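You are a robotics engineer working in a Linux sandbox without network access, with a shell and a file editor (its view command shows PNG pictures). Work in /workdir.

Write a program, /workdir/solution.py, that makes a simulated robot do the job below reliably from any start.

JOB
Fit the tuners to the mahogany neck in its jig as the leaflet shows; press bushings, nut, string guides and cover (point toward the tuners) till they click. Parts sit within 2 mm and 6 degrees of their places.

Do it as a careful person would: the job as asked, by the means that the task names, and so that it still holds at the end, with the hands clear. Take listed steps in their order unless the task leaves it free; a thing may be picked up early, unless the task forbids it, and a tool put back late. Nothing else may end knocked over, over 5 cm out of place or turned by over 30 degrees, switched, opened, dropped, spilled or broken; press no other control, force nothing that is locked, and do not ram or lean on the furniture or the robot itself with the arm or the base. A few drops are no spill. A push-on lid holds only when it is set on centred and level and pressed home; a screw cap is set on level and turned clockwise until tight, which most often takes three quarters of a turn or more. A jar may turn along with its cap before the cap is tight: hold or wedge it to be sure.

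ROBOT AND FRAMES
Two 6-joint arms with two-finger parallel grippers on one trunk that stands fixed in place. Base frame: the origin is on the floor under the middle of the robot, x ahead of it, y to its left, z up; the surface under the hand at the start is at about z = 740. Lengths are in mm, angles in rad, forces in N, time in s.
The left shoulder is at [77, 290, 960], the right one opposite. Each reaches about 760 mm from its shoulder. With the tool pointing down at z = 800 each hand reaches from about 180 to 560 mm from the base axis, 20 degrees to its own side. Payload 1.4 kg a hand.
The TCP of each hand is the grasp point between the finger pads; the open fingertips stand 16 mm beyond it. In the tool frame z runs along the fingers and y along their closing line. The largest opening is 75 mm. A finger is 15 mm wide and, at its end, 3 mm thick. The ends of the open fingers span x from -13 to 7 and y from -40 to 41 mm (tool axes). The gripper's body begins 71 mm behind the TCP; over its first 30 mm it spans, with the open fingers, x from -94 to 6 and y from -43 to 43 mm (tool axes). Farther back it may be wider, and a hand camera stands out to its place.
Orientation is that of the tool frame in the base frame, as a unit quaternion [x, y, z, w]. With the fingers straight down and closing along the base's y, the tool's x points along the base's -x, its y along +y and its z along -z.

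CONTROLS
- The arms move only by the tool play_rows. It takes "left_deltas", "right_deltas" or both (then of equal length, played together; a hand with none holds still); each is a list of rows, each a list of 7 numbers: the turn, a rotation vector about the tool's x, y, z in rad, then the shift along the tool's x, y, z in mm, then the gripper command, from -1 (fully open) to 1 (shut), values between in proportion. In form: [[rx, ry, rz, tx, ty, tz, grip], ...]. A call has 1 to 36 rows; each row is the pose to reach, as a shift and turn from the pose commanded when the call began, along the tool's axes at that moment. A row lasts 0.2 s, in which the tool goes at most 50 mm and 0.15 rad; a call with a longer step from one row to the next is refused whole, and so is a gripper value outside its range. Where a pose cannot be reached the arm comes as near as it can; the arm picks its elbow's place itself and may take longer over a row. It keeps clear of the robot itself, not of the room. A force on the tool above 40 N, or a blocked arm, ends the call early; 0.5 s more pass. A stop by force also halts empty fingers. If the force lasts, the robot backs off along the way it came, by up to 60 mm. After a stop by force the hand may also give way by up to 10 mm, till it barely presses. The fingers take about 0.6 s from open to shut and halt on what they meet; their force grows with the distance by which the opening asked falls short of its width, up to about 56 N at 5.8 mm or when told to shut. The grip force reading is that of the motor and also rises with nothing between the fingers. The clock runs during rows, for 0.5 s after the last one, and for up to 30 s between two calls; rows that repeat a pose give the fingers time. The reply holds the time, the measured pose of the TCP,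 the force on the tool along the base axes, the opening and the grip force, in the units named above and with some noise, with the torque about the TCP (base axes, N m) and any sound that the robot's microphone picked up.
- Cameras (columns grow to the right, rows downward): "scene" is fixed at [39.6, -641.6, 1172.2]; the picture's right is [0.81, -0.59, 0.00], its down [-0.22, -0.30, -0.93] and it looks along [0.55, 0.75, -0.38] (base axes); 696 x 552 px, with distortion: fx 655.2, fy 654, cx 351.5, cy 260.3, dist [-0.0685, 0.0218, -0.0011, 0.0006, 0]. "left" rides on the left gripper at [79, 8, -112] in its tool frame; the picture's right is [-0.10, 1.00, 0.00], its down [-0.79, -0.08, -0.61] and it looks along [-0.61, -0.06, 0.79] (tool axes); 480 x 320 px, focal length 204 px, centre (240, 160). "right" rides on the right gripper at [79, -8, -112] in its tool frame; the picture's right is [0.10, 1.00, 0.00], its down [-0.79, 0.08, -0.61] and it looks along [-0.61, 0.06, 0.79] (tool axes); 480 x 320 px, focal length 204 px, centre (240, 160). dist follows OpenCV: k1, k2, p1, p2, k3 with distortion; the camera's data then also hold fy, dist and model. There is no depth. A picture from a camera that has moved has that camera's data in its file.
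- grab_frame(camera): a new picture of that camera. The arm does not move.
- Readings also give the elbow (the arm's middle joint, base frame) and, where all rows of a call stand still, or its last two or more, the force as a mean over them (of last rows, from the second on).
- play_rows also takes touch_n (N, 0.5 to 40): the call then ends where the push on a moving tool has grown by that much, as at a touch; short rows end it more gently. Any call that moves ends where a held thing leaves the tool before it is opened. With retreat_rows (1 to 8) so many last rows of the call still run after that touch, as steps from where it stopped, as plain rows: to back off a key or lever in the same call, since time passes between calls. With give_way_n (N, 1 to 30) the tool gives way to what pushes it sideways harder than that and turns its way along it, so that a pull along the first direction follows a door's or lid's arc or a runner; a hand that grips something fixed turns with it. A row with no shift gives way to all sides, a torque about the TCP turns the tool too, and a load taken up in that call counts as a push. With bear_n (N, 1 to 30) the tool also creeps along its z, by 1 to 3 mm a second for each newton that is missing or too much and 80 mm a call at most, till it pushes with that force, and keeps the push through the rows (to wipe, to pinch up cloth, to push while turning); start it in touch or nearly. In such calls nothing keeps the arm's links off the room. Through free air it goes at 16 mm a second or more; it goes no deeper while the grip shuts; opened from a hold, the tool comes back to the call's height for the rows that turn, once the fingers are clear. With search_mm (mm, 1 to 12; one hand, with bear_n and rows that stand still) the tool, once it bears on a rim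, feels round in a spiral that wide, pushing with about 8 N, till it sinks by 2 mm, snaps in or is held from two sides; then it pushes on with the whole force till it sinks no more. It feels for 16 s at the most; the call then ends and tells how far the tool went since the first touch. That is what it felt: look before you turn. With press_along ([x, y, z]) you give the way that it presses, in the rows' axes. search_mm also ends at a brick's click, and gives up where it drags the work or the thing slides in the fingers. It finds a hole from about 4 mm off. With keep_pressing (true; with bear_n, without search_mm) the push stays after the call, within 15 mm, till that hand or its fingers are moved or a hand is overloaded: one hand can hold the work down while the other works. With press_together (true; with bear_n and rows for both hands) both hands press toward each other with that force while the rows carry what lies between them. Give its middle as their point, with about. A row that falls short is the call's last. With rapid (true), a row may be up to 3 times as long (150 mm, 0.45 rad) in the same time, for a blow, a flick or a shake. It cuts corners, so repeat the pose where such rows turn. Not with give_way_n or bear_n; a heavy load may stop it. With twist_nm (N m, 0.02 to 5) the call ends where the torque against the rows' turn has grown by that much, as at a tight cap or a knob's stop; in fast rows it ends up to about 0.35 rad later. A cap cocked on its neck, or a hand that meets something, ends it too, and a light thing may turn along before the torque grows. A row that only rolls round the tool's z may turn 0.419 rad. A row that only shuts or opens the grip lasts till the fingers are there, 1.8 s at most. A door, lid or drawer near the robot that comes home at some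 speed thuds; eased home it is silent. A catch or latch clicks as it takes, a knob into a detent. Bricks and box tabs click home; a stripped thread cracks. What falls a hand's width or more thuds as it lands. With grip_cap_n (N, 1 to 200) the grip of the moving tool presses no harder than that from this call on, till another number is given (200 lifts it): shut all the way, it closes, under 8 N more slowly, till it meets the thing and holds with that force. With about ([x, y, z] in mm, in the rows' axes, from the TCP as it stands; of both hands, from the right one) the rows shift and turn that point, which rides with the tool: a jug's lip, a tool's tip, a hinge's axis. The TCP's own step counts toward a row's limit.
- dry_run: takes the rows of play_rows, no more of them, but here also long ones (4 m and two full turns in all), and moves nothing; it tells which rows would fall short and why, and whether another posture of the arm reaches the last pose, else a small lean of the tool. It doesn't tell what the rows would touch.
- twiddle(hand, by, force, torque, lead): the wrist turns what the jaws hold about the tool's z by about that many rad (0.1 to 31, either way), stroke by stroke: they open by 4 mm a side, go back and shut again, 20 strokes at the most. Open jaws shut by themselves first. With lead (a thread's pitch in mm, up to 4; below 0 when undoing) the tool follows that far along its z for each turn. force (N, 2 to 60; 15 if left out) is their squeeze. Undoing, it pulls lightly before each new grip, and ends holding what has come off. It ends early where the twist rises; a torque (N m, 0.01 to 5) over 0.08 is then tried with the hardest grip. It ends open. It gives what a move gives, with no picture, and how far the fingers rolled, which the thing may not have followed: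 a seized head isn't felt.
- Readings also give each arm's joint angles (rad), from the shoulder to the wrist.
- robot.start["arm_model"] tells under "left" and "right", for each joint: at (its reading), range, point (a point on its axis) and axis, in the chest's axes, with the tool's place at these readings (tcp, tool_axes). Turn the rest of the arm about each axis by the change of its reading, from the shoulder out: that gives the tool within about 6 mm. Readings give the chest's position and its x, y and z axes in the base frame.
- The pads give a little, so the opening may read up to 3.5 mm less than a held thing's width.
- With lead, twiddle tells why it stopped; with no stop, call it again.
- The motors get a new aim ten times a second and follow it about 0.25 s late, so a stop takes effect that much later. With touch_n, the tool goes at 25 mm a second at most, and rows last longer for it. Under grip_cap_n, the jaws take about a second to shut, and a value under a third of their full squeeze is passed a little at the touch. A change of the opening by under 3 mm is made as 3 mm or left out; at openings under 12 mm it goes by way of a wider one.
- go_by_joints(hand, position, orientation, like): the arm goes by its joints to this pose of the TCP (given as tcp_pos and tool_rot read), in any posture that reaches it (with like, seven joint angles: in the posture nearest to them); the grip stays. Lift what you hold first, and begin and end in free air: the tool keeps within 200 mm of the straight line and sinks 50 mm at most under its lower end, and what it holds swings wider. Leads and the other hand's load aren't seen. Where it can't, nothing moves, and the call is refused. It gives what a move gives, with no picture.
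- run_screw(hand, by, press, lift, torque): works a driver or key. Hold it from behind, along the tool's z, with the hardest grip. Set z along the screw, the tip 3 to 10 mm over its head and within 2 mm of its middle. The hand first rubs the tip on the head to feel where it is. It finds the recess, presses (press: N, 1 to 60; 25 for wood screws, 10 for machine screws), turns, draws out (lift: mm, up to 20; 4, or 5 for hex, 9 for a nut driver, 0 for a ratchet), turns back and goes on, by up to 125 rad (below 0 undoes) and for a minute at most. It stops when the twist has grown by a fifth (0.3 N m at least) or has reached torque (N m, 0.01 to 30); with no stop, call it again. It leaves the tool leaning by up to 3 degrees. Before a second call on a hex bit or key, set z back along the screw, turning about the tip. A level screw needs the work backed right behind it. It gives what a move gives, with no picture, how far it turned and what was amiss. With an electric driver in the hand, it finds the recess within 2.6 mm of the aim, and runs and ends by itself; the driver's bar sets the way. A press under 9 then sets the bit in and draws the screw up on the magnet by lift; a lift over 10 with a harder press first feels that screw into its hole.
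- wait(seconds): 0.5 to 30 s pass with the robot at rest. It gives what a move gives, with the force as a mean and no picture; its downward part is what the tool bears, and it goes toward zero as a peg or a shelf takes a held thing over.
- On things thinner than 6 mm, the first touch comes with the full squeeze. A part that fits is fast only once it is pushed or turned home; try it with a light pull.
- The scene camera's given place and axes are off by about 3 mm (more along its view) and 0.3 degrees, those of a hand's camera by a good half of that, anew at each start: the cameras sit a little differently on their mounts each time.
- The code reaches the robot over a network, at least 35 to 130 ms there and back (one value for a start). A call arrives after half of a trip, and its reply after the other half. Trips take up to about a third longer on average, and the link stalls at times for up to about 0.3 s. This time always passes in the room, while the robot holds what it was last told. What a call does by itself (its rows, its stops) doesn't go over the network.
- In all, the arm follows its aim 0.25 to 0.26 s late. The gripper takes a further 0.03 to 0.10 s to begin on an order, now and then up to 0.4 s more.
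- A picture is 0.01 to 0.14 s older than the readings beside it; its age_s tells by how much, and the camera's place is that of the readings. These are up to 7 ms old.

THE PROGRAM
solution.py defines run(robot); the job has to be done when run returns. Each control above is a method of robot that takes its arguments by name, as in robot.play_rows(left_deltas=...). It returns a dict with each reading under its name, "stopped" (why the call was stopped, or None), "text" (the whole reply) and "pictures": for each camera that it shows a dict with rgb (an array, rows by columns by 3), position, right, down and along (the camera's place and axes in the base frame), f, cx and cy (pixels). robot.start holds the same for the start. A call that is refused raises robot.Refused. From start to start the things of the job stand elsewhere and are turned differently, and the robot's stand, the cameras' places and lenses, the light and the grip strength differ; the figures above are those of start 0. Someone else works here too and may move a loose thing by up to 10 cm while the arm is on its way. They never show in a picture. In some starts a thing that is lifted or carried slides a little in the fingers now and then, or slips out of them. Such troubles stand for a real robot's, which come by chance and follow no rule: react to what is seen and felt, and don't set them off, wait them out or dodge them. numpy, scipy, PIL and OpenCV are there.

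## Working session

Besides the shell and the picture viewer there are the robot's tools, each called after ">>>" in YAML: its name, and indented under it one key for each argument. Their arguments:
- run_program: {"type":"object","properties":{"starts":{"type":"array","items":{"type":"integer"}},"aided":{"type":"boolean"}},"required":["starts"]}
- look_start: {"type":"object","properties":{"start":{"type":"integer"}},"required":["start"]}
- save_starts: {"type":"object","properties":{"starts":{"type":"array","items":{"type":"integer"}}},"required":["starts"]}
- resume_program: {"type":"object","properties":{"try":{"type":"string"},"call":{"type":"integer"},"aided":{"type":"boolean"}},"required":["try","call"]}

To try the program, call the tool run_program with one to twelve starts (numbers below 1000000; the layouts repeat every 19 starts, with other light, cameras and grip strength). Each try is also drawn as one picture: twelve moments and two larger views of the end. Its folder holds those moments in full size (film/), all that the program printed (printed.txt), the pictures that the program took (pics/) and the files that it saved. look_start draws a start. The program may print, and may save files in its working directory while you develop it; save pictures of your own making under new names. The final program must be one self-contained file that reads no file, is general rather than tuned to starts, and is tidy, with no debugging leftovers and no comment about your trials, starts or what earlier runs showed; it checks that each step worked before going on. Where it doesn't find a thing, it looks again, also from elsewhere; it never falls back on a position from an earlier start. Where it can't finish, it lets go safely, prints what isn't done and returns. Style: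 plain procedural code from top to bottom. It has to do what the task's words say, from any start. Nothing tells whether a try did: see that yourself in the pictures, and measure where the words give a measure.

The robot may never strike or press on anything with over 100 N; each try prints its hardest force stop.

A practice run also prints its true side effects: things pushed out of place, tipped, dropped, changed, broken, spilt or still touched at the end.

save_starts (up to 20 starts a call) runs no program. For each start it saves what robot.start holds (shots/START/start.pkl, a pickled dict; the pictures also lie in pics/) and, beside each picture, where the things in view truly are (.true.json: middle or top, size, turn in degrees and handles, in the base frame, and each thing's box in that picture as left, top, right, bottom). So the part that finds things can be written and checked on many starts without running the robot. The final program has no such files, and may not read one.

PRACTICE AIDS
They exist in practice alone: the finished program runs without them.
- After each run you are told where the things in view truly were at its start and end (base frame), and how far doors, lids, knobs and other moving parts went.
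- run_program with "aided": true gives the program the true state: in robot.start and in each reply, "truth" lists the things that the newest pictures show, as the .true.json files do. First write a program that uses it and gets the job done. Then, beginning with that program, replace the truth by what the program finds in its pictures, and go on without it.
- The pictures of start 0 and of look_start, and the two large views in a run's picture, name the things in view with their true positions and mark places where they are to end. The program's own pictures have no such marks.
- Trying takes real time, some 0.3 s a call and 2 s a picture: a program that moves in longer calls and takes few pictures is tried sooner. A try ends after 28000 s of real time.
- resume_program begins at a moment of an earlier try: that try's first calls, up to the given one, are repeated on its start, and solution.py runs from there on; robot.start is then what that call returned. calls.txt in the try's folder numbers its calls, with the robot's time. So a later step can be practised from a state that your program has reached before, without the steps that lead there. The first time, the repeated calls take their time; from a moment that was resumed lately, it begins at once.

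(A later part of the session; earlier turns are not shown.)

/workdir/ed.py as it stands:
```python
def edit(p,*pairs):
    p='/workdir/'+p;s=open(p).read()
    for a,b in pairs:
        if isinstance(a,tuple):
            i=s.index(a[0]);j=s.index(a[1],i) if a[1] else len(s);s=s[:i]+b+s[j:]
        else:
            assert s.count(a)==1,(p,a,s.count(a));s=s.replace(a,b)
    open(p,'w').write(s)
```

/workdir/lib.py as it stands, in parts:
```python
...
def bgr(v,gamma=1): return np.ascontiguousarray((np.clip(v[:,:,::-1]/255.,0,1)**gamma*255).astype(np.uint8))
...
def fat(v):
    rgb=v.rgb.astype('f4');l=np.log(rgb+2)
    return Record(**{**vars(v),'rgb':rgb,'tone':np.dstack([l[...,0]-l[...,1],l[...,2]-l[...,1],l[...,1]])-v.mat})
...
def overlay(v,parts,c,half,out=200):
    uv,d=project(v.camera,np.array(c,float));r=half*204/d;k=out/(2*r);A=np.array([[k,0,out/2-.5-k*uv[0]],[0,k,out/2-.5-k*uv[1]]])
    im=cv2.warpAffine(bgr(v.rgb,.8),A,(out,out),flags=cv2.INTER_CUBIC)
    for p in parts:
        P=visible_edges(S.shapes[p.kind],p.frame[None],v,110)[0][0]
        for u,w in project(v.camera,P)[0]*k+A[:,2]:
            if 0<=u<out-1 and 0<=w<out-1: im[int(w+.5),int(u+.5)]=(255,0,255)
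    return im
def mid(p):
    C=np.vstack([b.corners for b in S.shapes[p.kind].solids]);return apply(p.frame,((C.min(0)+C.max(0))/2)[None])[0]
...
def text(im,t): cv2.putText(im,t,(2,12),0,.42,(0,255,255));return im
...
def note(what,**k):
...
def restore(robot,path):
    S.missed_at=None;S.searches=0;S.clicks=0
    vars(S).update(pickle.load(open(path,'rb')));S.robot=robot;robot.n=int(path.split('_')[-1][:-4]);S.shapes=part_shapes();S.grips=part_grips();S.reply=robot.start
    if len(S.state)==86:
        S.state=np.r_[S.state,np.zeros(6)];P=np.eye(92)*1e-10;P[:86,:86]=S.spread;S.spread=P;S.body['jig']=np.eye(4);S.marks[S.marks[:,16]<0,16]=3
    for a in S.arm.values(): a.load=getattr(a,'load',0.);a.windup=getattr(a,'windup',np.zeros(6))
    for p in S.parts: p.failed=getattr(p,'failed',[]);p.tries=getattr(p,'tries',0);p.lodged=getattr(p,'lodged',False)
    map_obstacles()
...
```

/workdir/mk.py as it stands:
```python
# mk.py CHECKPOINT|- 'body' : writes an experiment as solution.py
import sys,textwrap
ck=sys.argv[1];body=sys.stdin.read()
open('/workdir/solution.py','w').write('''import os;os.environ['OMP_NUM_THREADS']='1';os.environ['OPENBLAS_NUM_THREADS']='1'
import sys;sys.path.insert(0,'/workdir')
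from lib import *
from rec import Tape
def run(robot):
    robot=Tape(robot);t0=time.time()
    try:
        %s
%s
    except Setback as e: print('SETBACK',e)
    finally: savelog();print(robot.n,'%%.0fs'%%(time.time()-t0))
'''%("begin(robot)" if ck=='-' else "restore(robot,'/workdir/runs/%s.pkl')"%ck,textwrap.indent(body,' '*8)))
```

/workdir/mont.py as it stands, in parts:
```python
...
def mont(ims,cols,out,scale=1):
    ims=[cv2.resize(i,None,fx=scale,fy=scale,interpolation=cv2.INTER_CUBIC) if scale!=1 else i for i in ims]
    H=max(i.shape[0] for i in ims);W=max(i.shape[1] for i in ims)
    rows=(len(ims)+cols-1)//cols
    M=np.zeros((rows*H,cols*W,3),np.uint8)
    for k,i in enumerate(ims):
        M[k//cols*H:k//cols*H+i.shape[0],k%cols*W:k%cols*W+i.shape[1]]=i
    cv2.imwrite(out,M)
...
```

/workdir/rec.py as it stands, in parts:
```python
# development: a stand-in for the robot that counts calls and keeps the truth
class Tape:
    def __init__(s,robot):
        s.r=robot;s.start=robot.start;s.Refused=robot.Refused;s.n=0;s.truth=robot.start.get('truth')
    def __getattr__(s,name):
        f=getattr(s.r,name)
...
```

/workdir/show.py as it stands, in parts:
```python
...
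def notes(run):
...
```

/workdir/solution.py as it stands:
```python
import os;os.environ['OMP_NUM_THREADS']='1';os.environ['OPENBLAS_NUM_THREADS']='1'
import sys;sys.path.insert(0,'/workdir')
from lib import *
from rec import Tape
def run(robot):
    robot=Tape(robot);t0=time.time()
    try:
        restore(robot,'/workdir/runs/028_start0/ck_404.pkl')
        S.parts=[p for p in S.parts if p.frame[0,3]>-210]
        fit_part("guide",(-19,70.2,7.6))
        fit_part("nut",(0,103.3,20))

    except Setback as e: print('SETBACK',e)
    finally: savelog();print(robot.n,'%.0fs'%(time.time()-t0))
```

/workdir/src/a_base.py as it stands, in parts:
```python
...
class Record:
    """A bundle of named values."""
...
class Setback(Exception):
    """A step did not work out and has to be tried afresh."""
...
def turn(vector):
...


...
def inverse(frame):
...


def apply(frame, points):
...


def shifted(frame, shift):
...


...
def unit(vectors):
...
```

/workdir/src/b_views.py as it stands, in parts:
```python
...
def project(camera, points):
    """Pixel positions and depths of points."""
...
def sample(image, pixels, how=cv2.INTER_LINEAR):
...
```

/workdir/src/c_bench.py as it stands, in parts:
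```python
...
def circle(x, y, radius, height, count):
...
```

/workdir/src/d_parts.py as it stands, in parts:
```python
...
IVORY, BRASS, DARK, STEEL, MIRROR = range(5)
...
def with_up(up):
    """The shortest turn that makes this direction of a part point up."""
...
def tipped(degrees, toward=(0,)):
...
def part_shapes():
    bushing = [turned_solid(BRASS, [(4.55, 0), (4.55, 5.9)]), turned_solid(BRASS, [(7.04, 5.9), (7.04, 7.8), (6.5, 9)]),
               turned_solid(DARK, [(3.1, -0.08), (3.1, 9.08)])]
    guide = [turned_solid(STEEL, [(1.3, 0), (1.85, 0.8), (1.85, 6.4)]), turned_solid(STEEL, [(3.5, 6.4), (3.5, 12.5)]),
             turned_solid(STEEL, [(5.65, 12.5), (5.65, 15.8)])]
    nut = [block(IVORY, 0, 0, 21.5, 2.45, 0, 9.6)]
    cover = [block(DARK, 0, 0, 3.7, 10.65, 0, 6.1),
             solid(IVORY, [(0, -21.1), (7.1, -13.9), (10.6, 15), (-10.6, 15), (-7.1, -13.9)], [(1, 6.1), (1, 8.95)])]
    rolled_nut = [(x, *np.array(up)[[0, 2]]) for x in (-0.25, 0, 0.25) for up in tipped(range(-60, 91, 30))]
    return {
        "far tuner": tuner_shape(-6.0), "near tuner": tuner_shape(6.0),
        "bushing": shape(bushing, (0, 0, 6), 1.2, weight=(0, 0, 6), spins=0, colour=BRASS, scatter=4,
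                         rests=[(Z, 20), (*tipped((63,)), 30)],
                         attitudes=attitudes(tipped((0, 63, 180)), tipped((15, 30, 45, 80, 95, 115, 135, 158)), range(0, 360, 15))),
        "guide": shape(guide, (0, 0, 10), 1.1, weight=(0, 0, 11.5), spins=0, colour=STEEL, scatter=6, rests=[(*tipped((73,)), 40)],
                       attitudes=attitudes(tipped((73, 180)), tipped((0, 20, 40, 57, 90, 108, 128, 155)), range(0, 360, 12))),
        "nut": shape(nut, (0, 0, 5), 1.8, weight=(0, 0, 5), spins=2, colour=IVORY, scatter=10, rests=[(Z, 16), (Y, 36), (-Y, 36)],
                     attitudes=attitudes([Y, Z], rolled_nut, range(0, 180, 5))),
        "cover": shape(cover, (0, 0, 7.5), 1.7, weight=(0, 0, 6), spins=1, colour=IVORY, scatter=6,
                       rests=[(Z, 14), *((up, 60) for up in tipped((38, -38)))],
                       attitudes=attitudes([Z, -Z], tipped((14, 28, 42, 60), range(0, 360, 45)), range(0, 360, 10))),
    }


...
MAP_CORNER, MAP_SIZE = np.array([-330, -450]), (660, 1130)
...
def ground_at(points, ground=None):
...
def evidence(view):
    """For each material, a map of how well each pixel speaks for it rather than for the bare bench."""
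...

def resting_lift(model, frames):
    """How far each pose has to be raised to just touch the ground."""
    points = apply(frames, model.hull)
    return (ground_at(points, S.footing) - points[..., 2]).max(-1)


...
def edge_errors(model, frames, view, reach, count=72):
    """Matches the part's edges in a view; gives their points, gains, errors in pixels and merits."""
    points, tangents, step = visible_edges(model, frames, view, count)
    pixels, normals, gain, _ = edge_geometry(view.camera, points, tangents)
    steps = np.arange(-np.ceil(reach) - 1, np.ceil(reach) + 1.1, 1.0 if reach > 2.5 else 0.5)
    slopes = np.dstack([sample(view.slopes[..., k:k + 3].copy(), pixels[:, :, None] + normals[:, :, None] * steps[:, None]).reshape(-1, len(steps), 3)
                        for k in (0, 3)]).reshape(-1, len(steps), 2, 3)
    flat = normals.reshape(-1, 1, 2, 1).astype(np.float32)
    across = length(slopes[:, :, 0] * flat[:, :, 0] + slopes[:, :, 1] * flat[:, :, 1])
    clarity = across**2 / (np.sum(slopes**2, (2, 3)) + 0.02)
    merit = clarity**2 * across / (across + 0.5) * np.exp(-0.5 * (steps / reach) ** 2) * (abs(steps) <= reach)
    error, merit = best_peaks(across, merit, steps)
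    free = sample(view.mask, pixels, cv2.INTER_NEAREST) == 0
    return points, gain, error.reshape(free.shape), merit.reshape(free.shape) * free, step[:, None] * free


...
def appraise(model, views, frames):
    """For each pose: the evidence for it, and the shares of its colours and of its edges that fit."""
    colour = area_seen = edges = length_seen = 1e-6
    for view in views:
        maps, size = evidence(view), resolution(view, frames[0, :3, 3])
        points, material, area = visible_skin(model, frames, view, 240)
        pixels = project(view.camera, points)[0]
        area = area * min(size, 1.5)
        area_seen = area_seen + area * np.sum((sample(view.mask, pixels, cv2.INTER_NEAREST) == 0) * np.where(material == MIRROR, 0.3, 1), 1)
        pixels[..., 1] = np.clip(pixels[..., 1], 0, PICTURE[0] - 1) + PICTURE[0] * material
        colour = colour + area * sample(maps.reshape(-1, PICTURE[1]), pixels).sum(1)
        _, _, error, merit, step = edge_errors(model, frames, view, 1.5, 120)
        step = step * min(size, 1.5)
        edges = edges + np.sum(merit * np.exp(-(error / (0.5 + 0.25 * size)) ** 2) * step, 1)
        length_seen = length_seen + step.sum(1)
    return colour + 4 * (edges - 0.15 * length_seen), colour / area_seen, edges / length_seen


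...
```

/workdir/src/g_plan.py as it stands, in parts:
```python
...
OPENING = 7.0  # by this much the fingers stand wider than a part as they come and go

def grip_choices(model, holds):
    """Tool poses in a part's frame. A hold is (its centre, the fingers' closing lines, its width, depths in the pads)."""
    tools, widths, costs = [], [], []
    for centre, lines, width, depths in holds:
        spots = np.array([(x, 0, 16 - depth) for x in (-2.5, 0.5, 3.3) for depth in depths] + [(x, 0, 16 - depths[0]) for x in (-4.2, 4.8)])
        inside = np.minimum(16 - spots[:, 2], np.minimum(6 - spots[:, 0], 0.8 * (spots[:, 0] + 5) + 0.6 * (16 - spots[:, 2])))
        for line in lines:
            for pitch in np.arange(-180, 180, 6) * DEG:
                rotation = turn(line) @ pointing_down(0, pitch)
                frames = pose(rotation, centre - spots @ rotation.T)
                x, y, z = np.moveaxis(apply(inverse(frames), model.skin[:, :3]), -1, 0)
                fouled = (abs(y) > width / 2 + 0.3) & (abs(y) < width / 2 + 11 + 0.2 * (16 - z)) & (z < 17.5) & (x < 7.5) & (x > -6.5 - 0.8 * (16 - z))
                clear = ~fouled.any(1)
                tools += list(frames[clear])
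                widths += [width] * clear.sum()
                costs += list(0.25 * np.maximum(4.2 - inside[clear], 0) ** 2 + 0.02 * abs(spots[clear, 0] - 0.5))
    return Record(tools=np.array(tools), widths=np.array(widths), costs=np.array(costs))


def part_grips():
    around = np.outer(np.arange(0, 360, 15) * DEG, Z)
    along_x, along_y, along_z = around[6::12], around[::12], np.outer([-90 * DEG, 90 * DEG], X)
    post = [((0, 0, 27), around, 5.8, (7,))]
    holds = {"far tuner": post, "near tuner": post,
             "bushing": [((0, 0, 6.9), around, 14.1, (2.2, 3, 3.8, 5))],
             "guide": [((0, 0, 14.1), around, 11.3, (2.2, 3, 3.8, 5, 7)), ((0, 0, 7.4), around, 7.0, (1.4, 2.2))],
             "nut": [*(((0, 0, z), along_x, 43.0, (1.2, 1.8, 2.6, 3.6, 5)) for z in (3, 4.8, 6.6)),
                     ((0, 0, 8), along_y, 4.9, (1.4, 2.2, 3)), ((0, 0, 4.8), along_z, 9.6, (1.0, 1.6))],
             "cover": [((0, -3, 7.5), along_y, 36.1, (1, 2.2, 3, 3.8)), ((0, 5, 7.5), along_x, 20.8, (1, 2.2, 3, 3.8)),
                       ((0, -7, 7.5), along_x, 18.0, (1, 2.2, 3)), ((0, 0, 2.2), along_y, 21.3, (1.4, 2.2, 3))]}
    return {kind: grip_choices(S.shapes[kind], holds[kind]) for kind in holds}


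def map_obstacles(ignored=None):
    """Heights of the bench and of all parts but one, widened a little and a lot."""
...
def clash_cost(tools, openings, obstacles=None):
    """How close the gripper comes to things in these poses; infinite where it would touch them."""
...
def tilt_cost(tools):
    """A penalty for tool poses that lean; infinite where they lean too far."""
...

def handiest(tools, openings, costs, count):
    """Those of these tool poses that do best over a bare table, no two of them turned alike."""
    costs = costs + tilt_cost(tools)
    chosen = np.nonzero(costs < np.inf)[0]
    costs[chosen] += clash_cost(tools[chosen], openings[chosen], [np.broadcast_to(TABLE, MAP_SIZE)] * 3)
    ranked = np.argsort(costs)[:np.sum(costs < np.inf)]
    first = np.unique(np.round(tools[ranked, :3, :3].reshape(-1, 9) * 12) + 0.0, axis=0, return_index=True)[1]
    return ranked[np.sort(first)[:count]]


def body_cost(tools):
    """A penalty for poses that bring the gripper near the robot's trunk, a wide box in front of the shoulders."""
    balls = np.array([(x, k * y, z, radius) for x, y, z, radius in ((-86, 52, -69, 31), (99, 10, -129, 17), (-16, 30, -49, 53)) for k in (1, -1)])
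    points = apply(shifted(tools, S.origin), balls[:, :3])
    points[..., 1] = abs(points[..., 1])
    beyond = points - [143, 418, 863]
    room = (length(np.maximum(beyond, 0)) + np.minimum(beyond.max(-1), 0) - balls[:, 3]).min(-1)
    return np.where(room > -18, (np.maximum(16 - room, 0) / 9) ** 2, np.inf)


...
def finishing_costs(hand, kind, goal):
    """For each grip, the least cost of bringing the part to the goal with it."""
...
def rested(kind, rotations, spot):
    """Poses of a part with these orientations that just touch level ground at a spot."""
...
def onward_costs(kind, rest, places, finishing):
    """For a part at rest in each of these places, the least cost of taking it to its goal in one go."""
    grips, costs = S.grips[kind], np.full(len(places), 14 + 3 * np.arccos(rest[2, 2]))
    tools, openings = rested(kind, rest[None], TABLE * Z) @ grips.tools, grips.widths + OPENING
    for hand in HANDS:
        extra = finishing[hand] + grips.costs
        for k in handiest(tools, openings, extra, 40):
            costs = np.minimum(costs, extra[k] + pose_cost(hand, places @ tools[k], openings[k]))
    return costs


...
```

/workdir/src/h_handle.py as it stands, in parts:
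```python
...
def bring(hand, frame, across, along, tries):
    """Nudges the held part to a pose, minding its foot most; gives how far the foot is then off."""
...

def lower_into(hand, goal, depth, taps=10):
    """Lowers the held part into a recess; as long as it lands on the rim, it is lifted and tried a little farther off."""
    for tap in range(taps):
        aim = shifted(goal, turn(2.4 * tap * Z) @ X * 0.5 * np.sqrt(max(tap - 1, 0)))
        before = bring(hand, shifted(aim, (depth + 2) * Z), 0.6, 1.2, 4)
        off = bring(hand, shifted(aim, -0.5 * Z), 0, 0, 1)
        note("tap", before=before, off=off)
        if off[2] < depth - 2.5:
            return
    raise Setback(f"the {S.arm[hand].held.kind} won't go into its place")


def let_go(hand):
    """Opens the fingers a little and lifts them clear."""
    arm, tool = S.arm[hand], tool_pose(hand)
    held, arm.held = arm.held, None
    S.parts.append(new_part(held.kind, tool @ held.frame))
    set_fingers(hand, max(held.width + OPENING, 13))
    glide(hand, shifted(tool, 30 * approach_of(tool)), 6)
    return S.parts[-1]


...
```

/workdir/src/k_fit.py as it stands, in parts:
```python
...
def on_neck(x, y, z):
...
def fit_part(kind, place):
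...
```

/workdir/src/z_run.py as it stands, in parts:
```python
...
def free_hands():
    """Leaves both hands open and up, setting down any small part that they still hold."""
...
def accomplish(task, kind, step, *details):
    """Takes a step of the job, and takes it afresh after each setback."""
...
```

>>> resume_program:
  try: "runs/028_start0"
  call: 404
  aided: true

```text
start 0: the program ran to its end; ended at 577 s after 73 calls; force stops 0; side effects: tn guide1 is still touched; picture: runs/041_start0/film.png
truly, at the start (base frame, mm): mahogany neck middle [605.0, 210.0, 777.0], turned -89.0 degrees; bass side tuner middle [390.0, -178.0, 767.0], turned -9.0 degrees; bass side tuner middle [501.0, -172.0, 767.0], turned 24.0 degrees; bass side tuner middle [565.0, -140.0, 767.0], turned -104.0 degrees; treble side tuner middle [362.0, -264.0, 767.0], turned -27.0 degrees; treble side tuner middle [474.0, -252.0, 767.0], turned -153.0 degrees; treble side tuner middle [578.0, -270.0, 767.0], turned 39.0 degrees; tuner bushing middle [352.0, 190.0, 753.0], turned 86.0 degrees; tuner bushing middle [398.0, 351.0, 744.0], turned 168.0 degrees; tuner bushing middle [396.0, -75.0, 744.0], turned -90.0 degrees; tuner bushing middle [382.0, 43.0, 753.0], turned 158.0 degrees; tuner bushing middle [392.0, 246.0, 746.0], turned 94.0 degrees; tuner bushing middle [375.0, -12.0, 753.0], turned -56.0 degrees; bone nut middle [395.0, 410.0, 742.0], turned 178.0 degrees; truss rod cover middle [332.0, 259.0, 751.0], turned 0.0 degrees; string guide middle [317.0, 328.0, 744.0], turned 25.0 degrees
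truly, at the end (base frame, mm): mahogany neck middle [494.0, 221.0, 783.0], turned -91.0 degrees; bass side tuner middle [527.0, -60.0, 777.0], turned -90.0 degrees; bass side tuner middle [528.0, -20.0, 777.0], turned -90.0 degrees; bass side tuner middle [528.0, 20.0, 777.0], turned -90.0 degrees; treble side tuner middle [456.0, -19.0, 777.0], turned 90.0 degrees; treble side tuner middle [456.0, 21.0, 777.0], turned 90.0 degrees; treble side tuner middle [456.0, -59.0, 777.0], turned 90.0 degrees; tuner bushing middle [352.0, 190.0, 753.0], turned 86.0 degrees; tuner bushing middle [398.0, 351.0, 744.0], turned 168.0 degrees; tuner bushing middle [396.0, -75.0, 744.0], turned -90.0 degrees; tuner bushing middle [382.0, 43.0, 753.0], turned 158.0 degrees; tuner bushing middle [392.0, 246.0, 746.0], turned 94.0 degrees; tuner bushing middle [375.0, -12.0, 753.0], turned -56.0 degrees; bone nut middle [395.0, 410.0, 742.0], turned 178.0 degrees; truss rod cover middle [332.0, 259.0, 751.0], turned 0.0 degrees; string guide middle [317.0, 328.0, 744.0], turned 25.0 degrees
SETBACK the guide won't go into its place
477 38s
```

```bash
cd /workdir && grep -v 'nudge\|settle' runs/041_start0/log.txt | cut -c1-200
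```

```text
415 inspect views=m143/18,m117/17 part=<guide [-86.8 144.7 741.8] t73 c0.63 e0.21> found=<guide [-85.8 142.8 741.9] t73 c0.83 e0.27>
416 plan move=hand=left width=11.30 direct=True cost=3.88
421 before view=m150/42 part=<guide [-86.3 142.  741.9] t73 c1.22 e0.35> change=[-0.  -0.   0.  -0.5 -0.8  0. ]
429 shut miss=[-0.1  0.1  0.   0.7 -0.3 -0.4] width=9.40
430 checkpoint name=None
436 held view=m307/135 part=<guide [-19.9  74.3 790.1] t1 c0.00 e0.00>
439 tap before=[ 0.2 -0.  -0.2] off=[-0.2 -0.2  5.5]
441 tap before=[-0.5  0.2 -0.5] off=[ 1.  -0.7  4. ]
446 tap before=[0.2 0.4 0.6] off=[0.7 0.1 5.6]
450 tap before=[-0.2  0.2 -0.5] off=[ 0.4 -1.8  5.4]
453 tap before=[-0.  -0.1 -0.4] off=[ 2.7 -1.9  5.1]
458 tap before=[-0.6 -0.7 -0.2] off=[ 0.8 -0.9  4. ]
463 tap before=[0.3 1.3 0.6] off=[ 1.2 -0.9  5.8]
467 tap before=[ 0.4 -0.2  0.3] off=[ 0.5 -0.3  5.3]
472 tap before=[0.7 0.5 0.5] off=[ 0.6 -0.2  5. ]
477 tap before=[-0.2 -0.2  0.2] off=[ 0.8 -2.1  6. ]
```

```bash
cd /workdir && cat > t4.py <<'E'
from show import *
D=notes('041');ims=[]
for e in D['log']:
    if e['what'] in('inspect','before','held'):
        for v in e.get('views',[e.get('view')]):
            p=(e.get('found') or [e['part']])[0]
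            ims.append(text(overlay(v,[p],mid(p),18,330),e['what']))
            if e['what']=='held':
                im=overlay(v,[],mid(p),18,330);ims.append(im)
                H=apply(e['body']['neck'],circle(-19,70.2,2.25,14,16));uv,d=project(v.camera,mid(p));k=330/(2*18*204/d)
                for u,w in (project(v.camera,H)[0]-uv)*k+164.5: cv2.circle(im,(int(u),int(w)),1,(0,255,0),-1)
mont(ims,3,'v/a.png')
E
python t4.py; grep -A14 '^436' runs/041_start0/log.txt | cut -c1-150
```

```text
436 held view=m307/135 part=<guide [-19.9  74.3 790.1] t1 c0.00 e0.00>
437 nudge ask=0,7,0,-18,-9,-3 cmd=0,7,0,-18,-16,-3 got=0,5,2,-25,0,-2
437 settle miss=[-0.5  0.4 -1.2] across=0.60 q3=1.67
438 nudge ask=0,0,2,0,-5,0 cmd=0,0,6,0,-5,0 got=0,0,3,-1,-7,-4
438 settle miss=[-0.2  0.   0.2] across=0.60 q3=1.67
439 nudge ask=0,19,0,-18,-4,2 cmd=0,19,0,-19,-4,7 got=0,7,4,-14,2,4
439 settle miss=[ 0.2  0.2 -5.5] across=0 q3=1.68
439 tap before=[ 0.2 -0.  -0.2] off=[-0.2 -0.2  5.5]
440 nudge ask=0,0,-18,33,0,9 cmd=0,-12,-29,47,6,11 got=-2,0,-20,35,-2,10
440 settle miss=[ 0.5 -0.2  0.5] across=0.60 q3=1.66
441 nudge ask=-3,16,0,-19,-10,-4 cmd=-9,17,0,-30,-12,-12 got=-3,12,-5,-14,0,0
441 settle miss=[-1.   0.7 -4. ] across=0 q3=1.65
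441 tap before=[-0.5  0.2 -0.5] off=[ 1.  -0.7  4. ]
442 nudge ask=0,-14,0,19,-5,-1 cmd=-2,-40,0,32,5,1 got=-2,-3,-2,10,0,-1
442 settle miss=[-0.5 -0.1  3.4] across=0.60 q3=1.65
```

View /workdir/v/a.png

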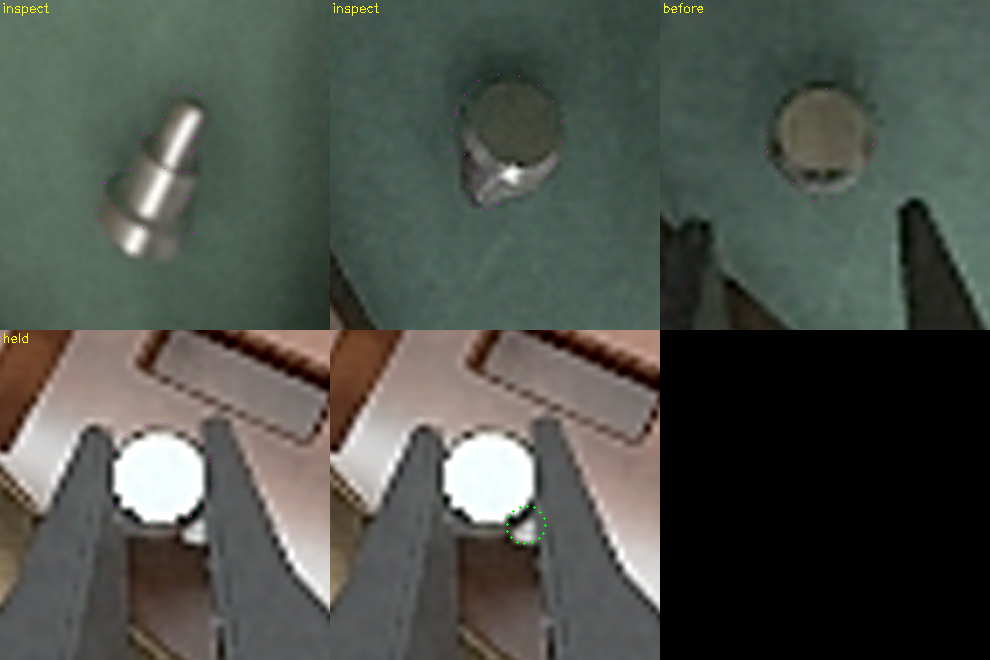

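```bash
cd /workdir && python - <<'E'
from ed import edit
edit('src/h_handle.py',(("def lower_into(","def let_go"),'''def lower_into(hand, goal, depth, taps=26):
    """Lowers the held part into a recess; as long as it lands on the rim, it is lifted and tried a little farther off."""
    rims = [depth - 0.4]
    for tap in range(taps):
        aim = turn(2.4 * tap * Z) @ X * 0.5 * np.sqrt(max(tap - 1, 0))
        before = bring(hand, shifted(goal, aim + (depth + 1.8) * Z), 0.7, 1.0, 4)
        off = aim + bring(hand, shifted(goal, aim + (depth - 5) * Z), 0, 0, 1) + (depth - 5) * Z
        note("tap", aim=aim, before=before, off=off)
        if off[2] < np.median(rims) - 0.8:
            off[2] = bring(hand, shifted(goal, off * [1, 1, 0]), 0, 0, 1)[2]
            note("sink", z=off[2])
        if off[2] < depth - 3.2:
            return
        rims.append(off[2])
    raise Setback(f"the {S.arm[hand].held.kind} won't go into its place")


'''))
E
python mk.py 028_start0/ck_404 <<'E'
S.parts=[p for p in S.parts if p.frame[0,3]>-210]
for k,p in (("guide",(-19,70.2,7.6)),("nut",(0,103.3,20))):
    try: free_hands();fit_part(k,p)
    except Setback as e: note("setback",e=e)
E
```

```text
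(no output)
```

>>> resume_program:
  try: "runs/028_start0"
  call: 404
  aided: true

```text
start 0: the program ran to its end; ended at 611 s after 89 calls; force stops 0; side effects: none; picture: runs/042_start0/film.png
truly, at the start (base frame, mm): mahogany neck middle [605.0, 210.0, 777.0], turned -89.0 degrees; bass side tuner middle [390.0, -178.0, 767.0], turned -9.0 degrees; bass side tuner middle [501.0, -172.0, 767.0], turned 24.0 degrees; bass side tuner middle [565.0, -140.0, 767.0], turned -104.0 degrees; treble side tuner middle [362.0, -264.0, 767.0], turned -27.0 degrees; treble side tuner middle [474.0, -252.0, 767.0], turned -153.0 degrees; treble side tuner middle [578.0, -270.0, 767.0], turned 39.0 degrees; tuner bushing middle [352.0, 190.0, 753.0], turned 86.0 degrees; tuner bushing middle [398.0, 351.0, 744.0], turned 168.0 degrees; tuner bushing middle [396.0, -75.0, 744.0], turned -90.0 degrees; tuner bushing middle [382.0, 43.0, 753.0], turned 158.0 degrees; tuner bushing middle [392.0, 246.0, 746.0], turned 94.0 degrees; tuner bushing middle [375.0, -12.0, 753.0], turned -56.0 degrees; bone nut middle [395.0, 410.0, 742.0], turned 178.0 degrees; truss rod cover middle [332.0, 259.0, 751.0], turned 0.0 degrees; string guide middle [317.0, 328.0, 744.0], turned 25.0 degrees
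truly, at the end (base frame, mm): mahogany neck middle [494.0, 221.0, 783.0], turned -91.0 degrees; bass side tuner middle [527.0, -20.0, 777.0], turned -90.0 degrees; bass side tuner middle [528.0, 20.0, 777.0], turned -90.0 degrees; treble side tuner middle [456.0, -19.0, 777.0], turned 90.0 degrees; treble side tuner middle [456.0, 21.0, 777.0], turned 90.0 degrees; treble side tuner middle [456.0, -59.0, 777.0], turned 90.0 degrees; tuner bushing middle [352.0, 190.0, 753.0], turned 86.0 degrees; tuner bushing middle [398.0, 351.0, 744.0], turned 168.0 degrees; tuner bushing middle [396.0, -75.0, 744.0], turned -90.0 degrees; tuner bushing middle [382.0, 43.0, 753.0], turned 158.0 degrees; tuner bushing middle [392.0, 246.0, 746.0], turned 94.0 degrees; tuner bushing middle [375.0, -12.0, 753.0], turned -56.0 degrees; bone nut middle [395.0, 410.0, 742.0], turned 178.0 degrees; truss rod cover middle [332.0, 259.0, 751.0], turned 0.0 degrees; string guide middle [317.0, 328.0, 744.0], turned 25.0 degrees; string guide middle [473.0, 54.0, 786.0], turned 151.0 degrees
493 54s
```

```bash
cd /workdir && grep -v 'nudge\|settle' runs/042_start0/log.txt | cut -c1-170 | tail -n +5
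```

```text
431 checkpoint name=None
437 held view=m310/139 part=<guide [-20.4  73.9 790.2] t0 c0.00 e0.00>
442 tap aim=[0. 0. 0.] before=[-0.  -1.5  0.6] off=[ 1.9 -3.6  6.5]
447 tap aim=[-0.  0.  0.] before=[ 1.  -0.6  0.4] off=[ 1.  -0.6  3.8]
448 sink z=1.95
451 inhand view=m280/125 part=<guide [-17.6  72.8 780.5] t1 c0.00 e0.00>
452 press force=5 read=[-0.5 -0.5  6.6] moved=[-0.1  0.3 -0.3 -0.7 -2.2 -1.5]
453 press force=10 read=[ 0.3 -0.4 11.4] moved=[-0.1  0.4 -0.4 -1.3 -2.  -2.6]
454   >> play_rows heard: snap
454 press force=15 read=[-1.   1.4 15.1] moved=[-0.1  0.7 -0.3 -2.6 -1.7 -4.9]
457 checkpoint name=None
467 measure views=m166/49,m147/112 part=<guide [-19.   72.8 777.9] t2 c0.63 e0.39> off=[ 2.5  0.2  0.8 -0.2  0.9 -0.2]
477 measure views=m169/58,m148/110 part=<guide [-18.6  72.4 778.1] t2 c0.64 e0.40> off=[ 1.2 -1.3 -0.7  0.2  0.5  0. ]
487 inspect views=m299/78,m80/39 part=<nut [-97.3 428.  740. ] t0 c0.78 e0.48> found=<nut [-102.1  426.8  742.8] t90 c0.58 e0.55>
487 slots lead=0.26
488 plan move=hand=left width=43.00 direct=False cost=26.56
493 before view=m139/15 part=<nut [-102.2  426.7  742.8] t90 c-0.06 e0.45> change=[ 0.   0.1 -0.  -0.1 -0.1  0. ]
493 setback e=the nut isn't where it was
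```

```bash
cd /workdir && cat > t4.py <<'E'
from show import *
class R: start={};Refused=Exception
restore(R(),'runs/042_start0/ck_457.pkl');del S.robot.n
D=notes('042');ims=[]
for e in D['log']:
    if e['what']=='before' and e['part'].kind=='nut':
        v=fat(e['view']);p=e['part'];m=evidence(v)
        ims=[bgr(v.rgb),cv2.cvtColor(((m[0]+1)*120).clip(0,255).astype('u1'),8)]
        uv=project(v.camera,apply(p.frame,np.array([[0,2.45,5],[10,2.45,5],[-10,2.45,5],[0,0,9.6],[0,0,0],[0,-2.45,5]])))[0];print(sample(v.tone,uv),sample(v.rgb,uv),v.mat)
mont(ims,2,'v/a.png')
goal=on_neck(0,103.3,20);map_obstacles()
g=S.grips['nut'];ang=np.degrees(np.arctan2(-g.tools[:,2,0],-g.tools[:,2,2])).round()
for h in HANDS:
    f=finishing_costs(h,'nut',goal)+g.costs
    print(h,[(int(a),round(float(f[(ang==a)&(g.widths>40)].min()),1)) for a in np.unique(ang) if np.isfinite(f[(ang==a)&(g.widths>40)].min(initial=np.inf))])
T=rested('nut',with_up(Y)[None],TABLE*Z)@g.tools;c=tilt_cost(T)+clash_cost(T,g.widths+OPENING,[np.broadcast_to(TABLE,MAP_SIZE)]*3)+g.costs
print([(int(a),round(float(c[(ang==a)&(g.widths>40)].min()),1)) for a in np.unique(ang) if np.isfinite(c[(ang==a)&(g.widths>40)].min(initial=np.inf))])
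E
python t4.py
```

```text
[[ 0.33  0.09  0.24]
 [ 0.32  0.09  0.22]
 [ 0.31  0.08  0.39]
 [ 0.33  0.09  0.29]
 [ 0.56 -0.09 -0.57]
 [ 0.46 -0.07 -0.6 ]] [[102.63 101.03  94.47]
 [ 98.92  98.92  93.11]
 [116.12 117.12 108.69]
 [107.35 106.24  99.35]
 [ 56.41  43.68  33.62]
 [ 50.05  44.05  35.52]] [-0.32 -0.15  4.39]
left [(-36, 3.8), (-30, 2.8), (-24, 2.5), (-18, 2.2), (-12, 1.8), (-6, 1.6), (0, 3.3), (6, 2.5), (12, 2.0), (18, 1.6), (24, 1.6), (30, 1.7), (36, 1.6), (42, 1.9), (48, 2.5)]
right [(30, 7.3), (36, 4.3), (42, 4.1), (48, 3.8)]
[(-126, 3.5), (-120, 3.3), (-114, 3.0), (-108, 2.8), (-102, 2.7), (-96, 2.6), (-90, 2.1), (-84, 2.6), (-78, 2.7), (-72, 2.9), (-66, 3.2), (-60, 3.4), (-54, 3.7), (-48, 4.1), (-42, 4.4), (54, 3.5), (60, 3.3), (66, 3.0), (72, 2.8), (78, 2.7), (84, 2.6), (90, 2.1), (96, 2.6), (102, 2.7), (108, 2.9), (114, 3.2), (120, 3.4), (126, 3.7), (132, 4.1), (138, 4.4)]
```

View /workdir/v/a.png

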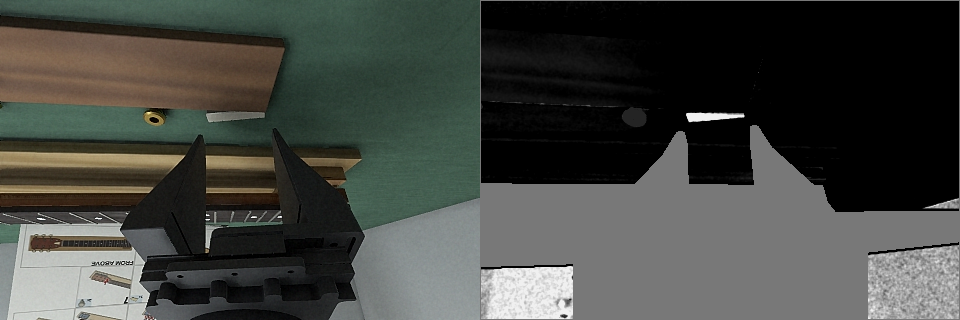

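```bash
cd /workdir && python - <<'E'
from ed import edit
edit('src/d_parts.py',
("def resting_lift(",'''def unhidden(view, points, pixels):
    """Which points are behind neither the gripper nor the bench."""
    line = points + np.multiply.outer([1.5, 5, 10, 18], unit(view.camera[:3, 3] - points))
    return (sample(view.mask, pixels, cv2.INTER_NEAREST) == 0) & np.all(ground_at(line, S.footing) < line[..., 2] + 0.5, 0)


def resting_lift('''),
("free = sample(view.mask, pixels, cv2.INTER_NEAREST) == 0","free = unhidden(view, points, pixels)"),
("""        area = area * min(size, 1.5)
        area_seen = area_seen + area * np.sum((sample(view.mask, pixels, cv2.INTER_NEAREST) == 0) * np.where(material == MIRROR, 0.3, 1), 1)
""","""        area = (area * min(size, 1.5))[:, None] * unhidden(view, points, pixels)
        area_seen = area_seen + np.sum(area * np.where(material == MIRROR, 0.3, 1), 1)
"""),
("colour = colour + area * sample(maps.reshape(-1, PICTURE[1]), pixels).sum(1)","colour = colour + np.sum(area * sample(maps.reshape(-1, PICTURE[1]), pixels), 1)"),
("(*tipped((63,)), 30)]","(*tipped((63,)), 42)]"))
edit('src/g_plan.py',
(("def handiest(","def body_cost"),'''def table_cost(tools, openings):
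    """How poorly these tool poses would do over a bare table."""
    costs = tilt_cost(tools)
    chosen = np.nonzero(costs < np.inf)[0]
    costs[chosen] += clash_cost(tools[chosen], openings[chosen], [np.broadcast_to(TABLE, MAP_SIZE)] * 3)
    return costs


def handiest(tools, openings, costs, count):
    """Those of these tool poses that do best over a bare table, no two of them turned alike."""
    costs = costs + table_cost(tools, openings)
    ranked = np.argsort(costs)[:np.sum(costs < np.inf)]
    first = np.unique(np.round(tools[ranked, :3, :3].reshape(-1, 9) * 12) + 0.0, axis=0, return_index=True)[1]
    return ranked[np.sort(first)[:count]]


'''),
("    return {kind: grip_choices(S.shapes[kind], holds[kind]) for kind in holds}","    return {kind: grip_choices(kind, holds[kind]) for kind in holds}"),
("def grip_choices(model, holds):","def grip_choices(kind, holds):"),
("apply(inverse(frames), model.skin[:, :3])","apply(inverse(frames), S.shapes[kind].skin[:, :3])"),
("    return Record(tools=np.array(tools), widths=np.array(widths), costs=np.array(costs))",
"""    tools, widths = np.array(tools), np.array(widths)
    return Record(tools=tools, widths=widths, costs=np.array(costs), righting=righting_costs(kind, tools, widths + OPENING))


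def righting_costs(kind, tools, openings):
    \"\"\"For each grip, the cost of standing the part upright on the table with it.\"\"\"
    up, slack = S.shapes[kind].rests[0]
    if up[2] < 1:
        return np.inf
    return np.min([table_cost(rested(kind, turn(tools[:, :3, 1] * share * slack * DEG), TABLE * Z) @ tools, openings) + 2.5 * share**2
                   for share in (-1, -0.5, 0, 0.5, 1)], 0)"""),
("the least cost of taking it to its goal in one go.","the least cost of taking it to its goal, or of standing it up first."),
("np.full(len(places), 14 + 3 * np.arccos(rest[2, 2]))","np.full(len(places), 22 + 3 * np.arccos(rest[2, 2]))"),
("extra = finishing[hand] + grips.costs","extra = np.minimum(finishing[hand], 8 + grips.righting) + grips.costs"))
E
python -c "
from lib import *
t=time.time();S.shapes=part_shapes();print(time.time()-t);S.grips=part_grips();print(time.time()-t)"; python t.py 042_start0/ck_457 015_start9/ck_87
python mk.py 042_start0/ck_457 <<'E'
S.parts[-1].fitted=True
accomplish("nut","nut",fit_part,"nut",(0,103.3,20))
E
```

```text
1.0262863636016846
3.5271313190460205
042_start0/ck_457 [485.61 -19.33   0.  ]
cover [-159.  278.  746.] t38 left 20.8 False 14.4 pitch 2 stage at [-108. -148.  768.] tilt 0 tool -36 1.1s
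nut [-97. 428. 740.] t0 left 43.0 True 1.7 pitch 18  0.1s
bushing [-104.  263.  744.] t63 left 14.1 True 4.6 pitch -3  0.2s
guide [-167.  349.  742.] t73 left 11.3 False 6.0 pitch 1 stage at [-79. 190. 758.] tilt 73 tool 1 1.1s
guide [-18.  71. 779.] t1 left 11.3 True 1.0 pitch 24  0.3s
015_start9/ck_87 [537.42 -67.56   0.  ]
cover [-102.  348.  746.] t38 left 18.0 False 10.9 pitch -2 stage at [-174.  -98.  758.] tilt 0 tool 36 1.2s
nut [-155.  443.  751.] t90 left 9.6 False 23.4 pitch 12 stage at [-166. -102.  762.] tilt 90 tool 30 1.2s
bushing [-136.  294.  749.] t6 left 14.1 True 3.7 pitch 46  0.3s
bushing [-106.   44.  750.] t6 right 14.1 True 2.9 pitch 38  0.3s
bushing [-133.  183.  749.] t6 right 14.1 True 2.7 pitch 31  0.2s
guide [-93. 232. 756.] t180 left 7.0 False 11.1 pitch 36 stage at [-179.  167.  759.] tilt 113 tool -31 1.6s
guide [-165.  232.  756.] t180 left 7.0 False 11.1 pitch 36 stage at [-179.  167.  759.] tilt 113 tool -31 1.6s
guide [  91. -204.  751.] t73 right 11.3 False 8.0 pitch 37 stage at [-180.   65.  761.] tilt 63 tool 27 1.1s
```

>>> resume_program:
  try: "runs/042_start0"
  call: 457
  aided: true

```text
start 0: the program ran to its end; ended at 1339 s after 538 calls; force stops 0; side effects: none; picture: runs/043_start0/film.png
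truly, at the start (base frame, mm): mahogany neck middle [605.0, 210.0, 777.0], turned -89.0 degrees; bass side tuner middle [390.0, -178.0, 767.0], turned -9.0 degrees; bass side tuner middle [501.0, -172.0, 767.0], turned 24.0 degrees; bass side tuner middle [565.0, -140.0, 767.0], turned -104.0 degrees; treble side tuner middle [362.0, -264.0, 767.0], turned -27.0 degrees; treble side tuner middle [474.0, -252.0, 767.0], turned -153.0 degrees; treble side tuner middle [578.0, -270.0, 767.0], turned 39.0 degrees; tuner bushing middle [352.0, 190.0, 753.0], turned 86.0 degrees; tuner bushing middle [398.0, 351.0, 744.0], turned 168.0 degrees; tuner bushing middle [396.0, -75.0, 744.0], turned -90.0 degrees; tuner bushing middle [382.0, 43.0, 753.0], turned 158.0 degrees; tuner bushing middle [392.0, 246.0, 746.0], turned 94.0 degrees; tuner bushing middle [375.0, -12.0, 753.0], turned -56.0 degrees; bone nut middle [395.0, 410.0, 742.0], turned 178.0 degrees; truss rod cover middle [332.0, 259.0, 751.0], turned 0.0 degrees; string guide middle [317.0, 328.0, 744.0], turned 25.0 degrees
truly, at the end (base frame, mm): mahogany neck middle [494.0, 221.0, 783.0], turned -91.0 degrees; bass side tuner middle [527.0, -60.0, 777.0], turned -90.0 degrees; treble side tuner middle [456.0, -59.0, 777.0], turned 90.0 degrees; tuner bushing middle [352.0, 190.0, 753.0], turned 86.0 degrees; tuner bushing middle [398.0, 351.0, 744.0], turned 168.0 degrees; tuner bushing middle [437.0, -112.0, 744.0], turned -85.0 degrees; tuner bushing middle [382.0, 43.0, 753.0], turned 158.0 degrees; tuner bushing middle [392.0, 246.0, 746.0], turned 94.0 degrees; tuner bushing middle [375.0, -12.0, 753.0], turned -56.0 degrees; bone nut middle [384.0, -166.0, 751.0], turned -60.0 degrees;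 truss rod cover middle [332.0, 259.0, 751.0], turned 0.0 degrees; string guide middle [317.0, 328.0, 744.0], turned 25.0 degrees; tuner board middle [483.0, -207.0, 744.0], turned -91.0 degrees; fittings board middle [362.0, 170.0, 748.0], turned -90.0 degrees; neck jig middle [492.0, 222.0, 755.0], turned -90.0 degrees; neck cradle middle [605.0, 210.0, 752.0], turned -89.0 degrees
nut: the nut isn't where it was
nut: the nut isn't where it was
nut: the nut isn't where it was
nut: the nut isn't where it was
nut: the nut isn't where it was
nut: the nut isn't where it was
nut: the nut isn't in the fingers as it should be
nut: the nut isn't where it was
nut: the nut isn't where it was
nut: the nut isn't where it was
SETBACK nut didn't work out
995 270s
```

```bash
cd /workdir && grep -v 'nudge\|settle' runs/043_start0/log.txt | cut -c1-170 | head -70
```

```text
467 inspect views=m286/74,m78/35 part=<nut [-97.3 428.  740. ] t0 c0.78 e0.48> found=<nut [-102.   426.6  742.8] t90 c0.61 e0.55>
467 slots lead=0.28
468 plan move=hand=left width=43.00 direct=False cost=23.00
474 before view=m136/42 part=<nut [-102.3  426.6  742.8] t90 c0.18 e0.69> change=[ 0.  -0.1  0.  -0.2 -0.  -0. ]
487 shut miss=[ 0.4 -0.4 -0.3  1.7 -0.2 -0.2] width=41.80
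495 held view=m69/0 part=<nut [-107.7 -143.9  763.7] t81 c0.00 e0.00>
498 aside off=[ 0.9  0.3 -0.  -0.2  0.  -0.1] part=<nut [-108.3 -143.2  751.4] t81 c0.00 e0.00>
512 inspect views=m147/27,m141/24 part=<nut [-108.5 -143.2  751.4] t82 c0.00 e0.00> found=<nut [-107.7 -143.2  751.8] t90 c0.69 e0.49>
512 slots lead=0.22
513 plan move=hand=right width=43.00 direct=False cost=14.34
518 before view=m79/0 part=<nut [-107.9 -144.   751.8] t91 c0.14 e0.48> change=[ 0.6  0.1 -0.3 -0.2 -0.8  0. ]
523 shut miss=[ 0.9  0.1 -0.4 -0.3  0.7  0.4] width=41.80
531 held view=m139/22 part=<nut [-106.6 -148.1  761.5] t16 c0.00 e0.00>
534 aside off=[ 0.5  0.5  0.  -1.6  0.3  1.6] part=<nut [-106.3 -149.2  749.7] t16 c0.00 e0.00>
547 inspect views=m147/55,m121/7 part=<nut [-107.9 -148.9  751.2] t15 c0.00 e0.00> found=<nut [-107.5 -149.7  749.4] t0 c0.37 e0.58>
547 slots lead=0.11
572 slots lead=0.52
575 plan move=hand=left width=43.00 direct=True cost=2.73
580 before view=m92/1 part=<nut [-107.6 -149.2  749.4] t0 c-0.30 e0.60> change=[-0.2 -0.1  0.1 -0.1  0.5 -0.1]
580 setback trouble=the nut isn't where it was
592 inspect views=m146/57,m126/8 part=<nut [-107.5 -149.7  749.4] t0 c0.37 e0.58> found=<nut [-107.6 -149.7  749.4] t0 c0.43 e0.61>
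592 slots lead=0.13
593 plan move=hand=right width=43.00 direct=True cost=5.32
598 before view=m90/0 part=<nut [-107.2 -150.   749.3] t0 c-0.35 e0.57> change=[-0.2 -0.  -0.   0.3 -0.3 -0. ]
598 setback trouble=the nut isn't where it was
609 inspect views=m147/57,m123/10 part=<nut [-107.6 -149.7  749.4] t0 c0.43 e0.61> found=<nut [-107.6 -149.7  749.4] t0 c0.38 e0.59>
609 slots lead=0.14
610 plan move=hand=right width=43.00 direct=False cost=6.55
615 before view=m230/84 part=<nut [-107.6 -149.6  749.4] t0 c0.69 e0.60> change=[0.2 0.1 0.1 0.  0.1 0. ]
621 shut miss=[ 0.1  0.7  0.1  0.9  0.8 -0.1] width=41.80
629 held view=m111/3 part=<nut [-109.1 -148.7  761. ] t0 c0.00 e0.00>
632 aside off=[-0.1  0.1 -0.   0.8  0.4  0.5] part=<nut [-107. -148.  749.] t0 c0.00 e0.00>
645 inspect views=m160/61,m117/9 part=<nut [-106.2 -147.6  749.5] t0 c0.00 e0.00> found=<nut [-106.9 -147.9  749.3] t0 c0.39 e0.60>
645 slots lead=0.12
670 slots lead=0.46
673 plan move=hand=left width=43.00 direct=True cost=3.03
677 before view=m95/3 part=<nut [-106.7 -147.7  749.2] t0 c-0.29 e0.59> change=[-0.2 -0.1  0.2  0.2  0.2 -0. ]
677 setback trouble=the nut isn't where it was
689 inspect views=m161/64,m120/10 part=<nut [-106.9 -147.9  749.3] t0 c0.39 e0.60> found=<nut [-103.6 -146.   749.3] t0 c0.27 e0.45>
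689 slots lead=-0.09
714 slots lead=-0.27
715 plan move=hand=right width=43.00 direct=False cost=22.50
721 before view=m123/2 part=<nut [-106.6 -147.7  758.9] t180 c0.03 e0.43> change=[-0.3 -0.1 -0.1 -3.1 -1.7  0. ]
721 setback trouble=the nut isn't where it was
732 inspect views=m145/52,m121/10 part=<nut [-103.6 -146.   758.9] t180 c0.27 e0.45> found=<nut [-106.9 -147.8  749.3] t0 c0.42 e0.58>
732 slots lead=0.13
733 plan move=hand=right width=43.00 direct=False cost=6.57
738 before view=m233/86 part=<nut [-106.8 -147.5  749.3] t0 c0.68 e0.61> change=[0.3 0.1 0.3 0.1 0.3 0. ]
742 shut miss=[-0.  -0.   0.2 -0.1 -0.6 -0.6] width=41.80
751 held view=m112/4 part=<nut [-106.8 -148.   760.4] t0 c0.00 e0.00>
755 aside off=[-0.   0.8  0.2  1.4  0.4  0.6] part=<nut [-107. -148.  749.] t0 c0.00 e0.00>
768 inspect views=m149/48,m120/12 part=<nut [-105.6 -147.6  749.6] t1 c0.00 e0.00> found=<nut [-106.9 -147.7  749.3] t0 c0.39 e0.58>
768 slots lead=0.13
771 plan move=hand=left width=43.00 direct=True cost=3.05
776 before view=m95/3 part=<nut [-106.8 -147.6  749.2] t0 c-0.33 e0.64> change=[-0.2 -0.1  0.3  0.1  0.1 -0.1]
776 setback trouble=the nut isn't where it was
788 inspect views=m149/57,m123/7 part=<nut [-106.9 -147.7  749.3] t0 c0.39 e0.58> found=<nut [-106.8 -147.6  749.4] t0 c0.40 e0.61>
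788 slots lead=0.13
789 plan move=hand=right width=43.00 direct=True cost=5.31
794 before view=m93/0 part=<nut [-106.5 -148.1  749.3] t0 c-0.35 e0.57> change=[-0.1 -0.  -0.1  0.3 -0.5 -0. ]
794 setback trouble=the nut isn't where it was
805 inspect views=m159/63,m118/9 part=<nut [-106.8 -147.6  749.4] t0 c0.40 e0.61> found=<nut [-106.9 -147.7  749.4] t0 c0.39 e0.60>
805 slots lead=0.10
830 slots lead=0.47
831 plan move=hand=right width=43.00 direct=False cost=6.58
836 before view=m240/84 part=<nut [-106.8 -147.5  749.4] t0 c0.65 e0.61> change=[0.2 0.1 0.1 0.1 0.1 0. ]
840 shut miss=[ 0.2  0.1 -0.   0.2  1.1 -0. ] width=41.80
844   >> play_rows stopped in row 23 (right hand): the held thing left the tool; the commanded pose is now the measured one
844 lost width=0.00 at=[-129.8 -152.3  837. ]
844 setback trouble=the nut isn't in the fingers as it should be
```

```bash
cd /workdir && cat > t4.py <<'E'
from show import *
D=notes('043');ims=[]
for e in D['log']:
    if e['what'] in('before','inspect') and e['call'] in (474,518,547,580,598,615,689):
      for v in e.get('views',[e.get('view')]):
        v=fat(v);p=(e.get('found') or [e['part']])[0]
        ims.append(text(overlay(v,[],mid(p),30,230),str(e['call'])))
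        s=unit(apply(inverse(p.frame),v.camera[None,:3,3])[0]);k=np.sign(s[1])
        uv=project(v.camera,apply(p.frame,np.array([[0,2.45*k,3],[0,2.45*k,7],[0,0,9.6],[0,14*k,0]])))[0];print(e['call'],sample(v.tone,uv).round(2).tolist().__str__().replace('99999','')[:0],*sample(v.tone,uv).round(2))
mont(ims,5,'v/a.png')
E
python t4.py; grep -v 'nudge\|settle' runs/043_start0/log.txt | cut -c1-170 | sed -n 71,80p
```

```text
474  [0.33 0.09 0.29] [0.31 0.08 0.25] [0.31 0.07 0.26] [-0.02 -0.03  0.02]
518  [0.33 0.06 0.32] [0.3  0.06 0.3 ] [ 0.38  0.05 -0.7 ] [ 0.53 -0.07 -0.1 ]
547  [ 0.37  0.02 -0.12] [0.38 0.02 0.03] [0.3  0.08 0.66] [ 0.55 -0.12 -0.08]
547  [ 0.42 -0.   -0.9 ] [ 0.43 -0.03 -0.8 ] [0.29 0.08 0.4 ] [ 0.55 -0.13 -0.44]
580  [ 0.38  0.01 -0.94] [ 0.36 -0.07 -0.73] [0.3  0.07 0.54] [ 0.51 -0.08 -0.48]
598  [ 0.44 -0.09 -1.02] [ 0.4  -0.04 -0.71] [0.31 0.08 0.49] [ 0.49 -0.1  -0.37]
615  [ 0.37  0.04 -0.07] [ 0.36  0.04 -0.05] [0.29 0.08 0.54] [ 0.54 -0.09 -0.16]
689  [ 0.37  0.04 -0.07] [0.39 0.04 0.05] [0.3  0.07 0.65] [ 0.57 -0.06 -0.19]
689  [ 0.42 -0.04 -0.89] [ 0.39 -0.04 -0.73] [0.3  0.07 0.12] [ 0.54 -0.12 -0.59]
865 recount views=m245/53,m244/125,m376/148,m328/21 found=<nut [-174.7 -152.9  742.5] t90 c0.94 e0.70>,<bushing [-54.3 -94.3 740.1] t0 c0.85 e0.44>
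875 inspect views=m145/32,m139/0 part=<nut [-174.7 -152.9  742.5] t90 c0.94 e0.70> found=<nut [-174.7 -153.2  742.7] t90 c0.77 e0.55>
875 slots lead=0.16
876 plan move=hand=right width=9.60 direct=False cost=20.57
881 before view=m152/83 part=<nut [-174.8 -153.2  742.7] t90 c0.91 e0.70> change=[ 0.2  0.1  0.1 -0.1  0.   0. ]
898 shut miss=[-0.2  0.1 -0.  -1.4 -0.3  0.6] width=8.50
906 held view=m109/3 part=<nut [-104.2 -147.4  762.6] t90 c0.00 e0.00>
909 aside off=[-0.2 -0.2  0.2  1.   1.   0.4] part=<nut [-102.2 -146.7  751.5] t90 c0.00 e0.00>
922 inspect views=m153/30,m148/29 part=<nut [-101.2 -145.7  751.8] t90 c0.00 e0.00> found=<nut [-110.5 -148.3  751.8] t90 c0.75 e0.57>
922 slots lead=-0.23
```

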